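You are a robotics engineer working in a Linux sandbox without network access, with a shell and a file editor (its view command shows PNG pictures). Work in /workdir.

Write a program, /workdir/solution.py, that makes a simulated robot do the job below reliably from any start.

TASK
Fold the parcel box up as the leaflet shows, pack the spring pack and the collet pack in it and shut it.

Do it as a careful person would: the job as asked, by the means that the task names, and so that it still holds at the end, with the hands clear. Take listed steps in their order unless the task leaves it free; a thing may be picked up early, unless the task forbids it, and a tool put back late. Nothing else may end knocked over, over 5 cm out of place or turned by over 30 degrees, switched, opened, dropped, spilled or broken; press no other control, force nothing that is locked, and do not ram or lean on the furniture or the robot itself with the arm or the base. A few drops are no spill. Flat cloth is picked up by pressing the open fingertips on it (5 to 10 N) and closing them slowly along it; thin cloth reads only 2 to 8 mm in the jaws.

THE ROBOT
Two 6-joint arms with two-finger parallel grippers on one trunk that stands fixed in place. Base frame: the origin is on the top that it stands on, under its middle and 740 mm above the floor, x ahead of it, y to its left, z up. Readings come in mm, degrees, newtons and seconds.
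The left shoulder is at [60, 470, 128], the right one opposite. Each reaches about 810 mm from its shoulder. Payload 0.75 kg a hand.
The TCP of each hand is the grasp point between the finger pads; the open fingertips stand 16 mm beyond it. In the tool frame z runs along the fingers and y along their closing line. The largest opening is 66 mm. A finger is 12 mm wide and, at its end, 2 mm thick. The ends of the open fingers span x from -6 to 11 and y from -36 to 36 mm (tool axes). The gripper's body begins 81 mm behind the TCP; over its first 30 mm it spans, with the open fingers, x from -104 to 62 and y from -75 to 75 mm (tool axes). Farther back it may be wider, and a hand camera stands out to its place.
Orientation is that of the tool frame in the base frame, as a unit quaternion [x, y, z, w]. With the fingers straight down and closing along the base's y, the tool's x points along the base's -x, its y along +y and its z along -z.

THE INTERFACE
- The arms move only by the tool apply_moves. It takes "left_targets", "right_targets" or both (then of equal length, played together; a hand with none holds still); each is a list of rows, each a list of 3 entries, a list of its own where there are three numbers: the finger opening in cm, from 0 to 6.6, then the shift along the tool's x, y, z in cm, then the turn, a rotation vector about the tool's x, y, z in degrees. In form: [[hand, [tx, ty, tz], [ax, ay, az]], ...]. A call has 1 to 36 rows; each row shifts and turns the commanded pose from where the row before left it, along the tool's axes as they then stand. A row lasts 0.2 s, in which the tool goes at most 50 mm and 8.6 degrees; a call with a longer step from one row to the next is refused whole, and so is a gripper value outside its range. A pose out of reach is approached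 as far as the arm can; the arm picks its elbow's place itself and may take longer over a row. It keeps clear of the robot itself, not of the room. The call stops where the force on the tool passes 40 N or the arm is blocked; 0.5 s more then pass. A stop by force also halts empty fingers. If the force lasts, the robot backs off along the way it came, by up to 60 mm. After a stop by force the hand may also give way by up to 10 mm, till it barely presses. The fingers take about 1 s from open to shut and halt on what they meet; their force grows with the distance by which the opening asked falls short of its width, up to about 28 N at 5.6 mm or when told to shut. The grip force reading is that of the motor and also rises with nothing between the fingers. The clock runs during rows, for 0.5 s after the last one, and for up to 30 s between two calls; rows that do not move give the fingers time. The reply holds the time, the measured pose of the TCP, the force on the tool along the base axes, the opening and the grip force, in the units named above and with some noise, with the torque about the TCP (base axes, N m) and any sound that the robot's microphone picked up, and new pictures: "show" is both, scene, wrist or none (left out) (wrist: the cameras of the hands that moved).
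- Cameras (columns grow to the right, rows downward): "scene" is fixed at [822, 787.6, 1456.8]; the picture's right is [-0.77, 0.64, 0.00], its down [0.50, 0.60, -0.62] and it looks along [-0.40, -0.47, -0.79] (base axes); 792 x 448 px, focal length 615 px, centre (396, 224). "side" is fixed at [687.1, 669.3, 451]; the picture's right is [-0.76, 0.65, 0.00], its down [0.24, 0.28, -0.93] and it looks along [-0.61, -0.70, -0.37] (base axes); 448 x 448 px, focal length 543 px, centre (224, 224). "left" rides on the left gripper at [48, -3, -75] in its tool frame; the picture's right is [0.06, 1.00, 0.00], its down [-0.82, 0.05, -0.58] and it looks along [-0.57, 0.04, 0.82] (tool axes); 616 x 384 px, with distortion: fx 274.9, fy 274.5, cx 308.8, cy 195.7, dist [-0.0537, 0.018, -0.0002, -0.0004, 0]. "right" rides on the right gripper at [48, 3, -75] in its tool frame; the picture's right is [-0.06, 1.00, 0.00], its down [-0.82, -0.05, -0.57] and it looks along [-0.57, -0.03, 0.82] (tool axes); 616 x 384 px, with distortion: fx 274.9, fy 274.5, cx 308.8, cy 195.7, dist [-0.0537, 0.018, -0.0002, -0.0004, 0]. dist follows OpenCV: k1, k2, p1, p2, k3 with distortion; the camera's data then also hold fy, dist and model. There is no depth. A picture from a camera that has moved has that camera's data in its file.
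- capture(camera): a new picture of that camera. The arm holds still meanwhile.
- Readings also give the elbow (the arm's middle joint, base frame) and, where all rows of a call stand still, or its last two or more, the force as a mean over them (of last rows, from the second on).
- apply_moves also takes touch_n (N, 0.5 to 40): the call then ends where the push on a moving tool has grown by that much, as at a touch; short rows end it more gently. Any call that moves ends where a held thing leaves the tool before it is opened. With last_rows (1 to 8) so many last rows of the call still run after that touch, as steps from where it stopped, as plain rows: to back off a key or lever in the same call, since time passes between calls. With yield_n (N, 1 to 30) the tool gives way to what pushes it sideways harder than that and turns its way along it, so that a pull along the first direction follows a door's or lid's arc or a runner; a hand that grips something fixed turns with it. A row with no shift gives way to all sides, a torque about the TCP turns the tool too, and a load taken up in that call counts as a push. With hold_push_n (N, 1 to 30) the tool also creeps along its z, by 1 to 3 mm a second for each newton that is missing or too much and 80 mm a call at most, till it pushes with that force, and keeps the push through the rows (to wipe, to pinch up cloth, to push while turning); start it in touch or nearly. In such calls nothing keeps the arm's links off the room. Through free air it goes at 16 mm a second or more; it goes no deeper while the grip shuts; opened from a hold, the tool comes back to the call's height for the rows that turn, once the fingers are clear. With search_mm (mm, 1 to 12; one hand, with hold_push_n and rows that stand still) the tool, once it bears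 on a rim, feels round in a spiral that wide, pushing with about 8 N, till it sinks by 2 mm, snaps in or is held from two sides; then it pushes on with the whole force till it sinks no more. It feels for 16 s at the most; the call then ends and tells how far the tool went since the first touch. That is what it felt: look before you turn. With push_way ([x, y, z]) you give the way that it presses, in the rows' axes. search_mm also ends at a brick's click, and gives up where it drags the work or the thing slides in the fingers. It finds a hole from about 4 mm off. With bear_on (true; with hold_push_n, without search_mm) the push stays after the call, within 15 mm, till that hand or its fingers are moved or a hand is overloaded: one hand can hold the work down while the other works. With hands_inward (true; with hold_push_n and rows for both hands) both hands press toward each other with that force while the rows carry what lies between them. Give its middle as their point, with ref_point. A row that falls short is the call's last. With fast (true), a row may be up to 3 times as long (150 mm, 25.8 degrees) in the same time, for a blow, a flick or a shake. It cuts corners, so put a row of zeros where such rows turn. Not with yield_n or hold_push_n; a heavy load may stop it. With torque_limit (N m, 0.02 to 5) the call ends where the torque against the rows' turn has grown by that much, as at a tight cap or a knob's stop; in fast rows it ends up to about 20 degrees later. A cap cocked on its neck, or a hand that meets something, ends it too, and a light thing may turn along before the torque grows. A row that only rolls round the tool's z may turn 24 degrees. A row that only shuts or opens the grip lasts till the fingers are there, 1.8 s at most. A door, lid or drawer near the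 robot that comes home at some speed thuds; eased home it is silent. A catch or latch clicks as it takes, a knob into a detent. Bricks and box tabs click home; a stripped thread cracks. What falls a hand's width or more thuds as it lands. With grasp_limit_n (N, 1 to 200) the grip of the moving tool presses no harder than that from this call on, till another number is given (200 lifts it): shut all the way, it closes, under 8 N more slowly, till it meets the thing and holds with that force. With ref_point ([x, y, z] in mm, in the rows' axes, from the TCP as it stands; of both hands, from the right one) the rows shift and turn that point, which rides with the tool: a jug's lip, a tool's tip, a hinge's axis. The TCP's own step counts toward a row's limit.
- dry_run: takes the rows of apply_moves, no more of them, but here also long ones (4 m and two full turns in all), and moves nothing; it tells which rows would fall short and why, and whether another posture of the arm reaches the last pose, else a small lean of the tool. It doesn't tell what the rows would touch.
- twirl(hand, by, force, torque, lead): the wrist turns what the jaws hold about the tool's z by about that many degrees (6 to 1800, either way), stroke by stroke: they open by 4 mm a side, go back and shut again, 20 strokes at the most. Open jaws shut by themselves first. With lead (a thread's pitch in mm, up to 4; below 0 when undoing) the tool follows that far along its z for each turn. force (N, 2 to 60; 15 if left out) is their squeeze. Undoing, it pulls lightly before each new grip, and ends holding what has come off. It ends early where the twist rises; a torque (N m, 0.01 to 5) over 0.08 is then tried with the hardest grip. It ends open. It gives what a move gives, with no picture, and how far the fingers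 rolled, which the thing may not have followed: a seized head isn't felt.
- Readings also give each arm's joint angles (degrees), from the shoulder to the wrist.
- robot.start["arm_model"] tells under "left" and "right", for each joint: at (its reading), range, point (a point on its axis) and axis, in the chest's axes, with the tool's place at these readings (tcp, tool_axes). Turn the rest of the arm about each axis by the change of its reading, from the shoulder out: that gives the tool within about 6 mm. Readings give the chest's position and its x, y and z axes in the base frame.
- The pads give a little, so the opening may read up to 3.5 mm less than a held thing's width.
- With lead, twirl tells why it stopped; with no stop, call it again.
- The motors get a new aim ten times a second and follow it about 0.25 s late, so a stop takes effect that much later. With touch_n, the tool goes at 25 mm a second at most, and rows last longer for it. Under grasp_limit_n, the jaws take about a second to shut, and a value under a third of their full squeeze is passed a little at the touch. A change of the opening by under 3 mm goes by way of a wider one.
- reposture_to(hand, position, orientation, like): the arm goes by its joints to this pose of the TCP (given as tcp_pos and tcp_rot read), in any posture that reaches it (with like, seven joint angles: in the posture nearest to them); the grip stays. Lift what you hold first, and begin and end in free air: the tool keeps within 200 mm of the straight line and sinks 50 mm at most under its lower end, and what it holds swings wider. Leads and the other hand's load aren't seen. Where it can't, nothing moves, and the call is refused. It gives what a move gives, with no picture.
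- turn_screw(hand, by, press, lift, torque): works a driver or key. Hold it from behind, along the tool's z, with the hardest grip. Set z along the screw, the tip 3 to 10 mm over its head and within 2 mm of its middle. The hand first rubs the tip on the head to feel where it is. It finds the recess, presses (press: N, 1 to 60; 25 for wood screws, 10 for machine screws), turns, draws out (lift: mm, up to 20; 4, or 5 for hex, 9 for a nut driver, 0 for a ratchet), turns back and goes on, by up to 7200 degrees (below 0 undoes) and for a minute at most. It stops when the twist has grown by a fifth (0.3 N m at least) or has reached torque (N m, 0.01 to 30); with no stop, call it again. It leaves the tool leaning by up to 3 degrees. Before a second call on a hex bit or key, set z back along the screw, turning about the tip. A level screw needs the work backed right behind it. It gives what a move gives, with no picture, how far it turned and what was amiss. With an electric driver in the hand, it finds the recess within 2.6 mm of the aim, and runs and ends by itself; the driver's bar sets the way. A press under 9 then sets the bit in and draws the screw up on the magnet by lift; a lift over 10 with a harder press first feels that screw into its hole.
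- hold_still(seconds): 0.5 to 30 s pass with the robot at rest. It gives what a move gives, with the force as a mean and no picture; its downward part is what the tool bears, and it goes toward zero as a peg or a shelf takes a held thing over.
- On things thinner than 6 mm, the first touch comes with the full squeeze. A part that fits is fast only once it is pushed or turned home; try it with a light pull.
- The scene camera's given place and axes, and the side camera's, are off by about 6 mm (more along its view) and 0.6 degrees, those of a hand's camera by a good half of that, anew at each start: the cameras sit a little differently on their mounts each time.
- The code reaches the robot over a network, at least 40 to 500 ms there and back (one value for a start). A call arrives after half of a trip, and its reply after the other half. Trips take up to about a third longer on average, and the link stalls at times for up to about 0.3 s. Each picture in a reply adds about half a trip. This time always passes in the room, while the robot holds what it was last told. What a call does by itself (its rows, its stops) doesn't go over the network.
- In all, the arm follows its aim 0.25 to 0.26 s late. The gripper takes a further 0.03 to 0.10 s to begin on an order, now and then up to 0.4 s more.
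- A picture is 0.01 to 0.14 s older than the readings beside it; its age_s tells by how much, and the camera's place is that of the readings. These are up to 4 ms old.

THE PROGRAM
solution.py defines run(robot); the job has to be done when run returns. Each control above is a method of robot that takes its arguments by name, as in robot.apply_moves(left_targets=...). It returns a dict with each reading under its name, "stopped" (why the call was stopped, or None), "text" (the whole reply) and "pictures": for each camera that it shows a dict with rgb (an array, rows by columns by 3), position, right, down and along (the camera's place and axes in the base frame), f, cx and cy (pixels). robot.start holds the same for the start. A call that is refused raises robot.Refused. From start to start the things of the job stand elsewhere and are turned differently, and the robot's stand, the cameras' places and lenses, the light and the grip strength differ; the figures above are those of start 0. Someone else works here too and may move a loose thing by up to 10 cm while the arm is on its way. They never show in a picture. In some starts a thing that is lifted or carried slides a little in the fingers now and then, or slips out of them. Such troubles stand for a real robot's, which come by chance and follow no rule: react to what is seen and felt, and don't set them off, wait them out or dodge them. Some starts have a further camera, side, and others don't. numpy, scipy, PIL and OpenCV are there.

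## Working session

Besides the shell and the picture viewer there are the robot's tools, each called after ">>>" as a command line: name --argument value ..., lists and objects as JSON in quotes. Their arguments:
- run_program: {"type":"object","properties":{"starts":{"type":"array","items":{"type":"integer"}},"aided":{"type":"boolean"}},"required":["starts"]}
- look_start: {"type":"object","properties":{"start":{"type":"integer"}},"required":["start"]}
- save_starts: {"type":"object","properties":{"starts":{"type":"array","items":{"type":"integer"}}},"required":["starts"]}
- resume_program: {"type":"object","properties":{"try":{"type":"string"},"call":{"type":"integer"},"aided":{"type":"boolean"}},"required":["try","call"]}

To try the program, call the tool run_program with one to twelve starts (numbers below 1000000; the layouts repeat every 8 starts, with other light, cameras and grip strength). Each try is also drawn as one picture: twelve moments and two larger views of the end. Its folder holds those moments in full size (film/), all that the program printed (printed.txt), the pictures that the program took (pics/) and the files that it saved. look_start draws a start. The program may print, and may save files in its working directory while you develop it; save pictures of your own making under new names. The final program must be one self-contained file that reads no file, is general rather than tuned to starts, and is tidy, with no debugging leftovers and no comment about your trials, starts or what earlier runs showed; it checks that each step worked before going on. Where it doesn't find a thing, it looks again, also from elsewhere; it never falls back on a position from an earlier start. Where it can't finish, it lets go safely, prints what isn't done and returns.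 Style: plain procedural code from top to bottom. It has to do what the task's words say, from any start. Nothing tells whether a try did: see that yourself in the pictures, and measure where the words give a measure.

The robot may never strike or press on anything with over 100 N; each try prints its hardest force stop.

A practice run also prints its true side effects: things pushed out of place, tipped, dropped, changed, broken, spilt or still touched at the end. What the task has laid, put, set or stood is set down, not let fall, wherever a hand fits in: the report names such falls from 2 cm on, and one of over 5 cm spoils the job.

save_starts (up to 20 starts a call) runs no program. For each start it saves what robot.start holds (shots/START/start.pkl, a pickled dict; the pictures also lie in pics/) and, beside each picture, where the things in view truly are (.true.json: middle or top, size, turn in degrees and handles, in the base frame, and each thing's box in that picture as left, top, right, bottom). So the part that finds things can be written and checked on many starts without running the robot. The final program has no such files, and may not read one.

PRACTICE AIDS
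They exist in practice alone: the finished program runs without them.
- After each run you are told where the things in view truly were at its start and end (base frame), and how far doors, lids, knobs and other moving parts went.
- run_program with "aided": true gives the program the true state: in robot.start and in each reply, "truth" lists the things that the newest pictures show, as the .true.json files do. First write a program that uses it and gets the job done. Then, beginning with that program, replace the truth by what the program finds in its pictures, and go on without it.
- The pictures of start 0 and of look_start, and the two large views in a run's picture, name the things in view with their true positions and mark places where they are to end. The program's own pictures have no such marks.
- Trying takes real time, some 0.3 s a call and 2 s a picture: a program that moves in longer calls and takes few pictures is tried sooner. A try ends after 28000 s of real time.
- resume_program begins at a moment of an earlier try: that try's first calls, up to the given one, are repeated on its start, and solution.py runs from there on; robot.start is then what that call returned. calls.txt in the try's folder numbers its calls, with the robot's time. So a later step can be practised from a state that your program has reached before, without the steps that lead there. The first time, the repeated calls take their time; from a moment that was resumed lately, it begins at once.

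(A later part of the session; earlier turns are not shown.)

```bash
cd /workdir; ls; ls dev; wc -l dev/*.py
```

```text
blank_avg.png
cal2.pkl
dev
keep
m.png
m2.png
pics
runs
shots
solution.py
start0
story.txt
a_core.py
b_card.py
build.sh
c_see.py
core0.py
core1.py
d_steps.py
dbg.py
design.py
e_lid.py
exp1.py
exp10.py
exp11.py
exp12.py
exp2.py
exp3.py
exp4.py
exp5.py
exp6.py
exp7.py
exp8.py
exp9.py
exp_cal.py
f_main.py
film.py
fit0.py
fit1.py
fit2.py
fit3.py
fit4.py
kin.py
margins.sh
mock.py
scan.py
sights.pkl
t_cal.py
t_lib.py
t_model.py
t_ov.py
t_prep.py
t_show.py
t_sights.py
t_tr.py
t_wing.py
t_x.py
trace.py
truthfit.py
util.py
   311 dev/a_core.py
    36 dev/b_card.py
   247 dev/c_see.py
    99 dev/core0.py
   295 dev/core1.py
   238 dev/d_steps.py
   108 dev/dbg.py
    62 dev/design.py
   219 dev/e_lid.py
    25 dev/exp1.py
    14 dev/exp10.py
    51 dev/exp11.py
    65 dev/exp12.py
    38 dev/exp2.py
    44 dev/exp3.py
    11 dev/exp4.py
     9 dev/exp5.py
    38 dev/exp6.py
    15 dev/exp7.py
    17 dev/exp8.py
    24 dev/exp9.py
    29 dev/exp_cal.py
   117 dev/f_main.py
    21 dev/film.py
    61 dev/fit0.py
    70 dev/fit1.py
    16 dev/fit2.py
    32 dev/fit3.py
    44 dev/fit4.py
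     6 dev/kin.py
    84 dev/mock.py
    26 dev/scan.py
    23 dev/t_cal.py
    27 dev/t_lib.py
    33 dev/t_model.py
    13 dev/t_ov.py
    16 dev/t_prep.py
    13 dev/t_show.py
    17 dev/t_sights.py
    14 dev/t_tr.py
    23 dev/t_wing.py
    10 dev/t_x.py
    15 dev/trace.py
    28 dev/truthfit.py
    20 dev/util.py
  2724 total
```

```bash
cd /workdir; cat dev/a_core.py
```

```text
import re

import cv2
import numpy as np
from scipy.optimize import least_squares
from scipy.spatial.transform import Rotation as Rot

HANDS = ('left', 'right')
J6 = [0, 1, 3, 4, 5, 6]
UP = np.array([0, 0, 1.0])
S = {}


class Mishap(Exception):
    """A step went wrong and has to be tried again."""


class Stuck(Exception):
    """A step keeps going wrong."""


def unit(v):
    v = np.asarray(v, float)
    return v / np.linalg.norm(v)


def rotm(v):
    return cv2.Rodrigues(np.asarray(v, float))[0]


def rotv(R):
    return Rot.from_matrix(R).as_rotvec()


def mat(p, R=None):
    T = np.eye(4)
    T[:3, 3] = p
    if R is not None:
        T[:3, :3] = R
    return T


def inv(T):
    return mat(-T[:3, :3].T @ T[:3, 3], T[:3, :3].T)


def at(T, p):
    return np.asarray(p, float) @ T[:3, :3].T + T[:3, 3]


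def turned(point, turn):
    """The motion that turns about this point by this rotation vector."""
    R = rotm(turn)
    return mat(point - R @ point, R)


def frame(z, x):
    z = unit(z)
    x = unit(np.asarray(x, float) - z * np.dot(x, z))
    return np.column_stack([x, np.cross(z, x), z])


def ortho(R):
    u, _, v = np.linalg.svd(R)
    return u @ v


def blend(A, B, s):
    return mat(A[:3, 3] + s * (B[:3, 3] - A[:3, 3]), A[:3, :3] @ rotm(s * rotv(A[:3, :3].T @ B[:3, :3])))


def gap(A, B):
    return np.linalg.norm(A[:3, 3] - B[:3, 3]), np.degrees(np.linalg.norm(rotv(A[:3, :3].T @ B[:3, :3])))


def cross(a, b):
    return np.stack([a[..., 1] * b[..., 2] - a[..., 2] * b[..., 1], a[..., 2] * b[..., 0] - a[..., 0] * b[..., 2],
                     a[..., 0] * b[..., 1] - a[..., 1] * b[..., 0]], -1)


def fk(A, q):
    R, t = np.eye(3), np.zeros(3)
    pts, axs = np.zeros((6, 3)), np.zeros((6, 3))
    for i in range(6):
        pts[i], axs[i] = R @ A['pt'][i] + t, R @ A['ax'][i]
        Q = rotm(axs[i] * (q[i] - A['at'][i]))
        R, t = Q @ R, Q @ (t - pts[i]) + pts[i]
    return mat(t, R) @ A['T'], pts, axs


def jac(T, pts, axs):
    return np.vstack([cross(axs, T[:3, 3] - pts).T, axs.T])


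def ik(A, T, q):
    q = np.array(q, float)
    W = np.array([1, 1, 1, 200, 200, 200.])
    for _ in range(50):
        F, pts, axs = fk(A, q)
        e = np.r_[T[:3, 3] - F[:3, 3], rotv(T[:3, :3] @ F[:3, :3].T)] * W
        if np.abs(e).max() < 0.02:
            break
        J = jac(F, pts, axs) * W[:, None]
        d = np.linalg.solve(J.T @ J + 10 * np.eye(6), J.T @ e)
        q = np.clip(q + d * min(1, 0.4 / np.abs(d).max()), *A['lim'].T)
    return q, np.abs(e).max()


def read_pose(r, h):
    return mat(r[h + '_tcp_pos'], Rot.from_quat(r[h + '_tcp_rot']).as_matrix())


def read_q(r, h):
    return ik({**S[h], 'lim': S[h]['lim'] + [-1, 1]}, S[h]['stand'] @ read_pose(r, h), np.radians(np.array(r[h + '_joint angles'])[J6]))[0]


def true_pose(h):
    return fk(S[h], S[h]['q'] + S[h]['off'])[0]


def goal(h):
    return fk(S[h], S[h]['goal'])[0]


def begin(robot):
    r = robot.start
    S.update(robot=robot, last=r, folds=dict.fromkeys(PANELS, 0.0))
    for h in HANDS:
        m = r['arm_model'][h]
        o = np.array([0, 0, r['chest position'][2]], float)
        S[h] = dict(at=np.radians(np.array(m['at'])[J6]), lim=np.radians(np.array(m['range'])[J6]),
                    pt=np.array(m['point'])[J6] + o, ax=np.array([unit(m['axis'][i]) for i in J6]),
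                    T=mat(np.array(m['tcp']) + o, ortho(np.array(m['tool_axes']).T)),
                    off=np.zeros(6), stand=np.eye(4), grip=66.0, servo=np.array([0.18, 0.10, 0.2, 0.42]), way=np.zeros(6))
        S[h]['cov'] = np.diag(np.r_[np.zeros(6), 0.04, 0.03, 0.2, 0.1] ** 2)
        S[h]['q'] = read_q(r, h)
        if h in r['pictures']:  # DEBUG
            S[h]['mount'] = inv(read_pose(r, h)) @ given_pose(r['pictures'][h])
        resync(h)


def lag_terms(A, q, way):
    """How far each joint rests from its aim: a fixed part, and a part linear in the servo figures (radians)."""
    _, pts, _ = fk(A, q)
    r = np.linalg.norm((pts - pts[1])[:, :2], axis=1) * np.sign((pts - pts[1])[:, :2] @ (pts[4] - pts[1])[:2])
    load = (7.2 * r[2] + 3.3 * r[3] + 2.8 * r[4] + 7.1 * r[5]) / 1000
    L = np.zeros((6, 4))
    L[1, :2] = load, -way[1] * (load + 4.5)
    L[2, 2:] = 1, -way[2]
    return np.radians(-way * [0.14, 0, 0, 0.16, 0.27, 0.15]), np.radians(L)


def lag(A, q, way):
    fixed, L = lag_terms(A, q, way)
    return fixed + L @ A['servo']


def resync(h):
    A = S[h]
    A['way'] = np.zeros(6)
    A['goal'] = A['q'] + A['off']
    A['cmd'] = fk(A, A['q'] - lag(A, A['q'], A['way']))[0]
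    doubt(h)


def doubt(h):
    """Take the robot's hidden aim for this hand to be only roughly known."""
    A, X = S[h], np.eye(6)
    X[:3, 3:] = cross(np.eye(3), -A['cmd'][:3, 3]).T
    A['cov'][:6, :], A['cov'][:, :6] = 0, 0
    A['cov'][:6, :6] = X @ np.diag(np.array([4, 4, 7, 0.012, 0.012, 0.012]) ** 2) @ X.T


def learn(h):
    """After a free move, refine the estimate of the robot's hidden aim and of the joints' friction."""
    A = S[h]
    qc, _ = ik(A, A['cmd'], A['q'])
    F, pts, axs = fk(A, qc)
    X = np.eye(6)
    X[:3, 3:] = cross(np.eye(3), F[:3, 3]).T
    fixed, L = lag_terms(A, A['q'], A['way'])
    H = np.hstack([np.linalg.pinv(jac(F, pts, axs)) @ X, L])
    y = A['q'] - qc - fixed - L @ A['servo']
    sd = np.radians([0.1, 0.2, 0.18, 0.2, 0.2, 0.25]) + np.radians([.1, .8, .3, .1, .2, .1]) * (1 - np.abs(A['way']))
    C = H @ A['cov'] @ H.T
    sd *= np.maximum(1, np.abs(y) / np.sqrt(np.diag(C) + sd ** 2) / 1.5)
    K = A['cov'] @ H.T @ np.linalg.inv(C + np.diag(sd ** 2))
    x = K @ y
    A['cov'] = A['cov'] - K @ H @ A['cov']
    A['cmd'] = mat(x[:3], rotm(x[3:6])) @ A['cmd']
    A['servo'] = A['servo'] + x[6:]


def note(r):
    S['last'] = r
    for h in HANDS:
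        S[h]['q'] = read_q(r, h)
    record(r)  # DEBUG


def play(tracks, rest=1, free=(), **options):
    """Run joint tracks {hand: [(q, grip), ...]} of equal length, with the joints' lag made up for."""
    rows, steps = {h: [] for h in tracks}, []
    for i in range(len(next(iter(tracks.values())))):
        aims = {}
        for h, track in tracks.items():
            A, (q, grip) = S[h], track[i]
            A['way'] = np.clip(A['way'] + (q - A['goal']) / np.radians(0.15), -1, 1)
            A['goal'], A['grip'] = q, grip
            aims[h] = fk(A, q - A['off'] - lag(A, q, A['way']))[0]
        n = 1 + int(max(max(d / 49, a / 8.4) for d, a in (gap(S[h]['cmd'], aims[h]) for h in tracks)))
        steps += [i] * n
        for h in tracks:
            start = S[h]['cmd']
            rows[h] += [row_to(h, blend(start, aims[h], k / n)) for k in range(1, n + 1)]
    for h in tracks:
        rows[h] += [row_to(h, S[h]['cmd'])] * rest
    for i in range(0, len(steps) + rest, 36):
        extra = options if i + 36 >= len(steps) + rest else {}
        r = S['robot'].apply_moves(**{h + '_targets': rows[h][i:i + 36] for h in tracks}, **extra)
        note(r)
        if r['stopped'] or 'out of reach' in r['text']:
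            print('STOP', r['stopped'], [l for l in r['text'].split('\n') if 'out of reach' in l])  # DEBUG
            held = {h: [(S[h]['goal'], S[h]['grip'])] * (steps[-1] + 1 if steps else 1) for h in HANDS}
            for h in HANDS if r['stopped'] else tracks:
                resync(h)
            row = re.search(r'row (\d+)', r['stopped'] or '')
            if not row or 'left the tool' not in r['stopped']:
                raise Mishap(r['stopped'] or 'a pose was out of reach')
            done = steps[min(i + int(row[1]), len(steps) - 1)] if steps else 0
            return play({h: (tracks.get(h) or held[h])[done:] for h in HANDS}, rest, **options)
    for h in free:
        learn(h)


def row_to(h, aim):
    D, S[h]['cmd'] = inv(S[h]['cmd']) @ aim, aim
    return [float(S[h]['grip']) / 10, (D[:3, 3] / 10).tolist(), np.degrees(rotv(D[:3, :3])).tolist()]


def move(paths, step=25, turn=5, joints=False, **options):
    """Move through the waypoints {hand: [(pose, grip), ...]}, straight or by the joints."""
    tracks = {h: [] for h in paths}
    now = {h: (S[h]['goal'], S[h]['grip']) for h in paths}
    for i in range(max(len(p) for p in paths.values())):
        legs, n = {}, 1
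        for h, path in paths.items():
            T, grip = path[min(i, len(path) - 1)]
            start = fk(S[h], now[h][0])[0]
            T = start if T is None else T
            d, a = gap(start, T)
            q = None
            if joints:
                q = solve(h, T)
                a = max(a, np.degrees(np.abs(q - now[h][0]).max()) * 0.7)
            legs[h] = start, T, q, now[h][1] if grip is None else grip
            n = max(n, int(np.ceil(d / step)), int(np.ceil(a / turn)))
        for h, (start, T, end, grip) in legs.items():
            q0, g0 = now[h]
            q = q0
            for k in range(1, n + 1):
                if joints:
                    q = q0 + (end - q0) * k / n
                else:
                    q, miss = ik(S[h], blend(start, T, k / n), q)
                    if miss > 3:
                        raise Mishap(f'the {h} hand cannot reach its place')
                tracks[h].append((q, grip))
            now[h] = q, grip
    play(tracks, **options)


def solve(h, T):
    """Joint angles for a pose, in the elbow-up posture with the wrist bent down."""
    A = S[h]
    best = None
    wrist = at(T, [0, 0, -200])[:2] - A['pt'][1][:2]
    side = 1 if h == 'right' else -1
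    for roll in (0, 1.8, -1.8):
        q, miss = ik(A, T, [side * np.arctan2(wrist[1], wrist[0]), 0.3, 1.4, 0, 1.2, roll])
        cost = miss + 5 * (q[4] < 0) + 0.1 * abs(q[3])
        if best is None or cost < best[0]:
            best = cost, q, miss
        if cost < 0.3:
            break
    if best[2] > 3:
        raise Mishap(f'the {h} hand cannot reach its place')
    return best[1]


def plan_frame(x, y, yaw):
    """The box's own frame: a away from the mast, b toward the front wall, z up; mirrored if the front is on the right."""
    front = np.array([np.sin(yaw), -np.cos(yaw), 0])
    out = np.array([front[1], -front[0], 0]) * np.sign(front[1])
    return mat([x, y, 0], np.column_stack([out, front, [0, 0, 1]]))


def tool(p, z, x, tip=(0, 0, 16)):
    """The tool pose that puts its point tip at p, with its axes z and x; all in the box's frame."""
    B = S['box']
    R = frame(B[:3, :3] @ np.asarray(z, float), B[:3, :3] @ np.asarray(x, float))
    tip = np.array(tip, float) * [1, np.linalg.det(B[:3, :3]), 1]
    return mat(at(B, p) - R @ tip, R)


def pressed(h, T, force, tip=(0, 0, 16)):
    """The aim that makes a hand which is stopped at pose T push with this force (N, in the box's frame)."""
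    q = solve(h, T)
    F, pts, axs = fk(S[h], q)
    arms = cross(axs, at(F, np.array(tip) * [1, np.linalg.det(S['box'][:3, :3]), 1]) - pts) / 1000
    return fk(S[h], q + arms @ (S['box'][:3, :3] @ np.asarray(force, float)) / [140, 260, 450, 60, 180, 20])[0]
```

```bash
cd /workdir; cat dev/b_card.py; cat dev/d_steps.py
```

```text
def both(half):
    return half + [(-a, b) for a, b in half[::-1]]


def make_panels():
    """Each panel of the flat blank: its parent, a point on its crease, the way out from there, and its outline."""
    panels = dict(
        base=(None, (0, 0), (0, 1), both([(91.2, -96.6), (91.2, 96.6)])),
        front=('base', (0, 96.6), (0, 1), both([(92.4, 96.6), (92.4, 149.6)])),
        top=('front', (0, 149.6), (0, 1), both([(88.8, 149.6), (88.8, 156.5)])),
        inner=('top', (0, 156.5), (0, 1), both([(88.8, 156.5), (86, 208), (66, 208), (66, 210.9), (35, 210.9), (35, 208)])),
        back=('base', (0, -96.6), (0, -1), both([(91.3, -149.5), (91.3, -96.6)])),
        lid=('back', (0, -149.5), (0, -1), both([(87, -332.6), (87, -149.5)])),
        flap=('lid', (0, -332.6), (0, -1), both([(70, -376.6), (82, -332.6)])))
    for s in (1, -1):
        panels['side', s] = 'base', (91.2 * s, 0), (s, 0), [(s * a, b) for a, b in [(91.2, -93.1), (144.3, -93.1), (144.3, 93.1), (91.2, 93.1)]]
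        panels['wing', s] = 'lid', (87 * s, 0), (s, 0), [(s * a, -b) for a, b in [(87, 155), (100, 158.5), (116.4, 175.7), (131.7, 204), (131.7, 308), (87, 325)]]
        for e in (1, -1):
            panels['ear', s, e] = ('side', s), (0, 93.1 * e), (0, e), [(s * a, e * b) for a, b in [(94.7, 93.1), (142.4, 93.1), (142.4, 133), (132.8, 152.5), (94.7, 152.5)]]
    return panels


PANELS = make_panels()
PACKS = dict(spring=(110, 2, 0), collet=(75, 0, 2))


def panel_pose(name, folds):
    """Where a panel of the flat blank goes, in the box's frame, with the creases at these angles (degrees)."""
    parent, point, out, _ = PANELS[name]
    if parent is None:
        return np.eye(4)
    p = np.array([*point, 1.5])
    R = rotm(np.array([out[1], -out[0], 0]) * np.radians(folds[name]))
    return panel_pose(parent, folds) @ mat(p - R @ p, R)


def toward(h):
    """The way from the box toward this hand's shoulder."""
    return np.array([0, 1.0 if h == S['F'] else -1.0, 0])


def tilted(way, degrees):
    """The upward direction, tilted toward way."""
    return np.sin(np.radians(degrees)) * np.asarray(way, float) + np.cos(np.radians(degrees)) * UP


def raised(T, height):
    return mat(T[:3, 3] + height * UP, T[:3, :3])


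def holding_pose(h, a, b, lean):
    return tool([a, b, 3], -tilted(toward(h), lean), toward(h), (8, 0, 16))


def rest_pose(h):
    return tool(toward(h) * 190 + [20, 0, 170], -tilted(toward(h), 10), toward(h))


def hover(**poses):
    """Go through free air to where a step begins."""
    hands = [S[role] for role in poses]
    move({S[role]: [pose] for role, pose in poses.items()}, joints=True, rest=2)
    for h in hands:
        if gap(true_pose(h), goal(h))[0] > 6:
            print('ASTRAY', h, gap(true_pose(h), goal(h)))  # DEBUG
            doubt(h)
        learn(h)


def hold_down(h, T, force=22):
    move({h: [(raised(T, 12), None)]}, free=[h])
    move({h: [(T, None), (pressed(h, T, -force * UP), None)]}, step=8)


def lift_off(h, T):
    move({h: [(T, None), (raised(T, 90), None)]})


def check_grip(h, least, most):
    if not least <= S['last'][h + '_grip_width'] <= most:
        raise Mishap(f"the {h} hand's grip reads {S['last'][h + '_grip_width']} mm")


def on_panel(name, folds, along, r, face=0):
    """A point r from a panel's crease, and the panel's outward direction, with the creases at these angles."""
    _, point, out, _ = PANELS[name]
    P, out = panel_pose(name, {**S['folds'], **folds}), np.array([*out, 0.0])
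    return at(P, np.array([*point, 1.5 + 1.5 * face]) + along * np.abs(out[[1, 0, 2]]) + r * out), P[:3, :3] @ out


def flap_grasp(name, folds, along, x, r=22, slant=0):
    p, way = on_panel(name, folds, along, r)
    return tool(p, -way - slant * np.array(x), x, (3, 0, 16))


def lift_flap(role, name, along, width, x, hold, push, most):
    """Raise a flap's edge off the bench by friction while the other hand holds the blank, take it between the fingers and fold it over."""
    helper = 'F' if role == 'K' else 'K'
    h, other = S[role], S[helper]
    out = np.array([*PANELS[name][2], 0.0])
    sign = np.sign(np.cross(-UP, x) @ out)

    def finger(angle, r, lean=16, gap=66, force=0, down=0):
        (p, way), tip = on_panel(name, {name: angle}, along, width + r), (3, sign * gap / 2, 16)
        T = tool(p, -tilted(out, lean), x, tip)
        return (pressed(h, T, -force * way - down * UP, tip) if force else T), gap

    def grasp(angle):
        return flap_grasp(name, {name: angle}, along, x, width - 31)

    def holding(force):
        return [(pressed(other, hold, force / 2 * out - 22 * UP), 0)]

    hover(**{role: (raised(finger(0, 5, 0)[0], 90), 66), helper: (raised(hold, 90), 0)})
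    move({h: [finger(12, 7)]}, free=[h])
    hold_down(other, hold)
    move({h: [finger(0, 7), finger(-4, 6)]}, step=8)
    move({h: [finger(-4, 0, force=22, down=3)], other: holding(push)}, step=5)
    snap('touch'); where(h, (3, sign * 33, 16))
    move({h: [finger(t, 0, force=push, down=-2) for t in range(0, 41, 5)]}, step=3)
    snap('lifted'); where(h, (3, sign * 33, 16))
    move({h: [finger(40, 7), finger(10, 10), finger(0, 6)], other: holding(0)}, step=6)
    move({h: [finger(0, -2, force=7)] + [finger(t, -2 - t / 4, 16 - t / 13, 66 - t / 2, max(0, 7 - t / 8)) for t in range(10, 81, 10)]}, step=6)
    snap('swept')
    move({h: [(grasp(80), 14), (grasp(80), 0)]}, step=6, rest=3)
    check_grip(h, 0.8, 6)
    move({other: [(hold, 0), (hold @ mat([0, 0, -90]), 0), (rest_pose(other), 66)]})
    move({h: [(grasp(t), 0) for t in [*range(90, most, 10), *range(most, 79, -10)]]}, step=6)
    move({h: [(None, 40)]}, rest=3)
    move({h: [(raised(goal(h), 80), None)]})
    S['folds'][name] = most / 2


def fold_side(s):
    hold = holding_pose(S['F'], max(-25 * s, 155 - S['box'][0, 3]), -37, 34)
    lift_flap('K', ('side', s), -72, 53.1, toward(S['K']), hold, 20, 140)


def crease_top():
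    """Fold the inner wall over, so that it stands off the front wall."""
    lift_flap('F', 'top', 50, 61.3, np.array([-1.0, 0, 0]), holding_pose(S['K'], -42, 116, 39), 12, 134)


def slide_blank(to):
    """Slide the blank along the bench with both hands pressed on it."""
    def holds():
        return {S['F']: holding_pose(S['F'], 0, 20, 12), S['K']: holding_pose(S['K'], 0, -225, 12)}

    hover(**{role: (raised(holds()[S[role]], 90), 40) for role in 'FK'})
    move({h: [(raised(T, 12), 40)] for h, T in holds().items()}, free=HANDS)
    move({h: [(T, 40), (pressed(h, T, -9 * UP), 40)] for h, T in holds().items()}, step=8)
    S['box'], drag = blend(S['box'], to, 1.12), {h: np.zeros(3) for h in HANDS}
    for _ in range(3):
        move({h: [(mat(drag[h]) @ pressed(h, T, -9 * UP), 40)] for h, T in holds().items()}, step=10, turn=2, rest=2)
        drag = {h: drag[h] + (T - true_pose(h))[:3, 3] * [1, 1, 0] for h, T in holds().items()}
    snap('slid')
    move({h: [(raised(T, 5), 40)] for h, T in holds().items()}, step=4)
    move({h: [(raised(T, 90), 40)] for h, T in holds().items()})
    S['box'] = to


def fold_ear(s, e):
    name, (role, helper) = ('ear', s, e), 'FK'[::e]
    h, other = S[role], S[helper]

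    def grasp(angle, lift=0, out=0):
        P = panel_pose(name, {('side', s): 85, name: angle})
        return tool(at(P, [s * (121 + lift), e * 127, 1.5 - out]), P[:3, :3] @ [-s, 0, 0], P[:3, :3] @ [0, e, 0], (3, 0, 16))

    hold, start = holding_pose(other, 0, -175 * e, 10), S['folds'][name]
    hover(**{role: (grasp(start, 80, 5), 48), helper: (raised(hold, 90), 50)})
    hold_down(other, hold, 15)
    move({h: [(grasp(start, 0, 5), 48), (grasp(start), 0)]}, step=12, rest=5)
    check_grip(h, 0.8, 6)
    move({h: [(grasp(t), 0) for t in [*np.linspace(start, 144, 19), *range(134, 69, -8)]]}, turn=8)
    move({h: [(grasp(70), 24), (grasp(70), 24), (grasp(70, 80), 24)]})
    lift_off(other, hold)
    S['folds'][name] = 70


def raise_front():
    h, other, out = S['F'], S['K'], np.array([0, 1.0, 0])

    def finger(p, lean):
        return tool(p, -tilted(out, lean), [-1, 0, 0], (3, 33, 16)), 66

    def push(angle):
        return finger(on_panel('front', dict(front=angle), 0, 44, -1)[0], 35 + angle / 5)

    hold = holding_pose(other, 0, -45, 30)
    hover(F=finger([0, 175, 90], 35), K=(raised(hold, 90), 0))
    hold_down(other, hold)
    move({h: [finger([0, 168, 12], 35), finger([0, 160, 4], 35)]}, step=12, free=[h])
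    move({h: [push(t) for t in range(5, 106, 10)]}, step=6)
    snap('pushed')
    move({h: [push(t) for t in range(95, 44, -10)] + [finger([0, 160, 40], 40), finger([0, 170, 110], 35)]}, step=10)
    lift_off(other, hold)
    S['folds'].update(front=54, top=66)


def two_tips(outer, inner, a=0, x=-1):
    """The pose and opening that put the fingertips at these places (b, z), across the front wall."""
    d = np.subtract(outer, inner)
    return tool([a, *np.add(outer, inner) / 2], [0, d[1], -d[0]], [x, 0, 0], (3, 0, 16)), np.linalg.norm(d) - 2


def front_pinch(lean=0):
    return tool([0, 93, 14], -tilted([0, 1, 0], lean), [-1, 0, 0], (3, 0, 16))


def stand_side(s):
    """Turn a side wall upright, so that its ear springs in under the front wall's top."""
    h, name = S['K'], ('side', s)

    def grasp(angle, height=0):
        return raised(flap_grasp(name, {name: angle}, -42, toward(h), 24, 0.62), height)

    hover(K=(grasp(86, 80), 48))
    move({h: [(grasp(86, 38), 48)]}, free=[h])
    move({h: [(grasp(86), 48), (grasp(86), 0)]}, step=12, rest=4)
    check_grip(h, 0.8, 6)
    move({h: [(grasp(t), 0) for t in (90, 100)]}, turn=3, rest=4)
    snap('side'); where(h)
    move({h: [(grasp(88), 0), (grasp(88), 30)]}, rest=3)
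    move({h: [(grasp(88, 80), 30)]})


def roll_front():
    """Stand the front wall up, roll the inner wall over the ears and rock it till its tabs click into their slots."""
    h, other = S['F'], S['K']
    front, top = S['folds']['front'], S['folds']['top']

    def roof(front, top, above=0, force=0):
        T, gap = two_tips(*at(panel_pose('top', dict(front=front, top=top)), [[0, 153.6, -above], [0, 197.6, -above]])[:, 1:])
        return (pressed(h, T, -force * tilted([0, 1, 0], 90 - front), (3, 22, 16)) if force else T), gap

    def straddle(outer, angle):
        T, gap = two_tips(outer, on_panel('inner', dict(front=90, top=90, inner=angle), 0, 42, -1)[0][1:])
        return pressed(h, T, -6 * tilted([0, 1, 0], angle)), gap

    hold = holding_pose(other, 0, -70, 34)
    hover(F=roof(front, top, 50), K=(raised(hold, 90), 0))
    hold_down(other, hold)
    move({h: [roof(front, top, 10)]}, free=[h])
    move({h: [roof(front + t * (84 - front), top + t * (91 - top), 0, 4 + 16 * t) for t in np.linspace(0, 1, 7)]}, step=5, turn=3)
    snap('roof')
    S['folds'].update(front=90, top=85)
    move({other: [(hold, 0), (raised(hold, 110), 0)]})
    for s in (-1, 1):
        stand_side(s)
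    hover(K=(raised(hold, 90), 0))
    hold_down(other, hold)
    snap('held')
    move({h: [straddle((98, 60), 4), straddle((109, 58), 6), straddle((108, 36), 6), straddle((101, 16), 8)]}, step=5, turn=4)
    snap('astride')
    move({h: [straddle((99, 15), angle) for angle in (20, 35, 50, 65)]}, step=4, turn=3, rest=2)
    snap('rolled')
    move({h: [(front_pinch(), None)]}, step=2, turn=3, rest=2)
    move({h: [(None, 0)]}, rest=6)
    snap('pinched'); where(h)
    clicks = 0
    for lean in (9, -7, 11, -9, 13, -11):
        move({h: [(front_pinch(lean), 0)]}, turn=2, rest=3)
        snap(f'rock{lean}'); where(h)
        clicks += S['last']['text'].count('click')
        if clicks > 1:
            break
    move({h: [(front_pinch(), 0)]}, turn=2)
    move({h: [(None, 40)]}, rest=3)
    move({h: [(raised(goal(h), 70), None)]})
    lift_off(other, hold)
    S['folds'].update({'front': 90, 'top': 80, 'inner': 100, **{k: 89 for s in (1, -1) for k in (('side', s), ('ear', s, 1))}})
```

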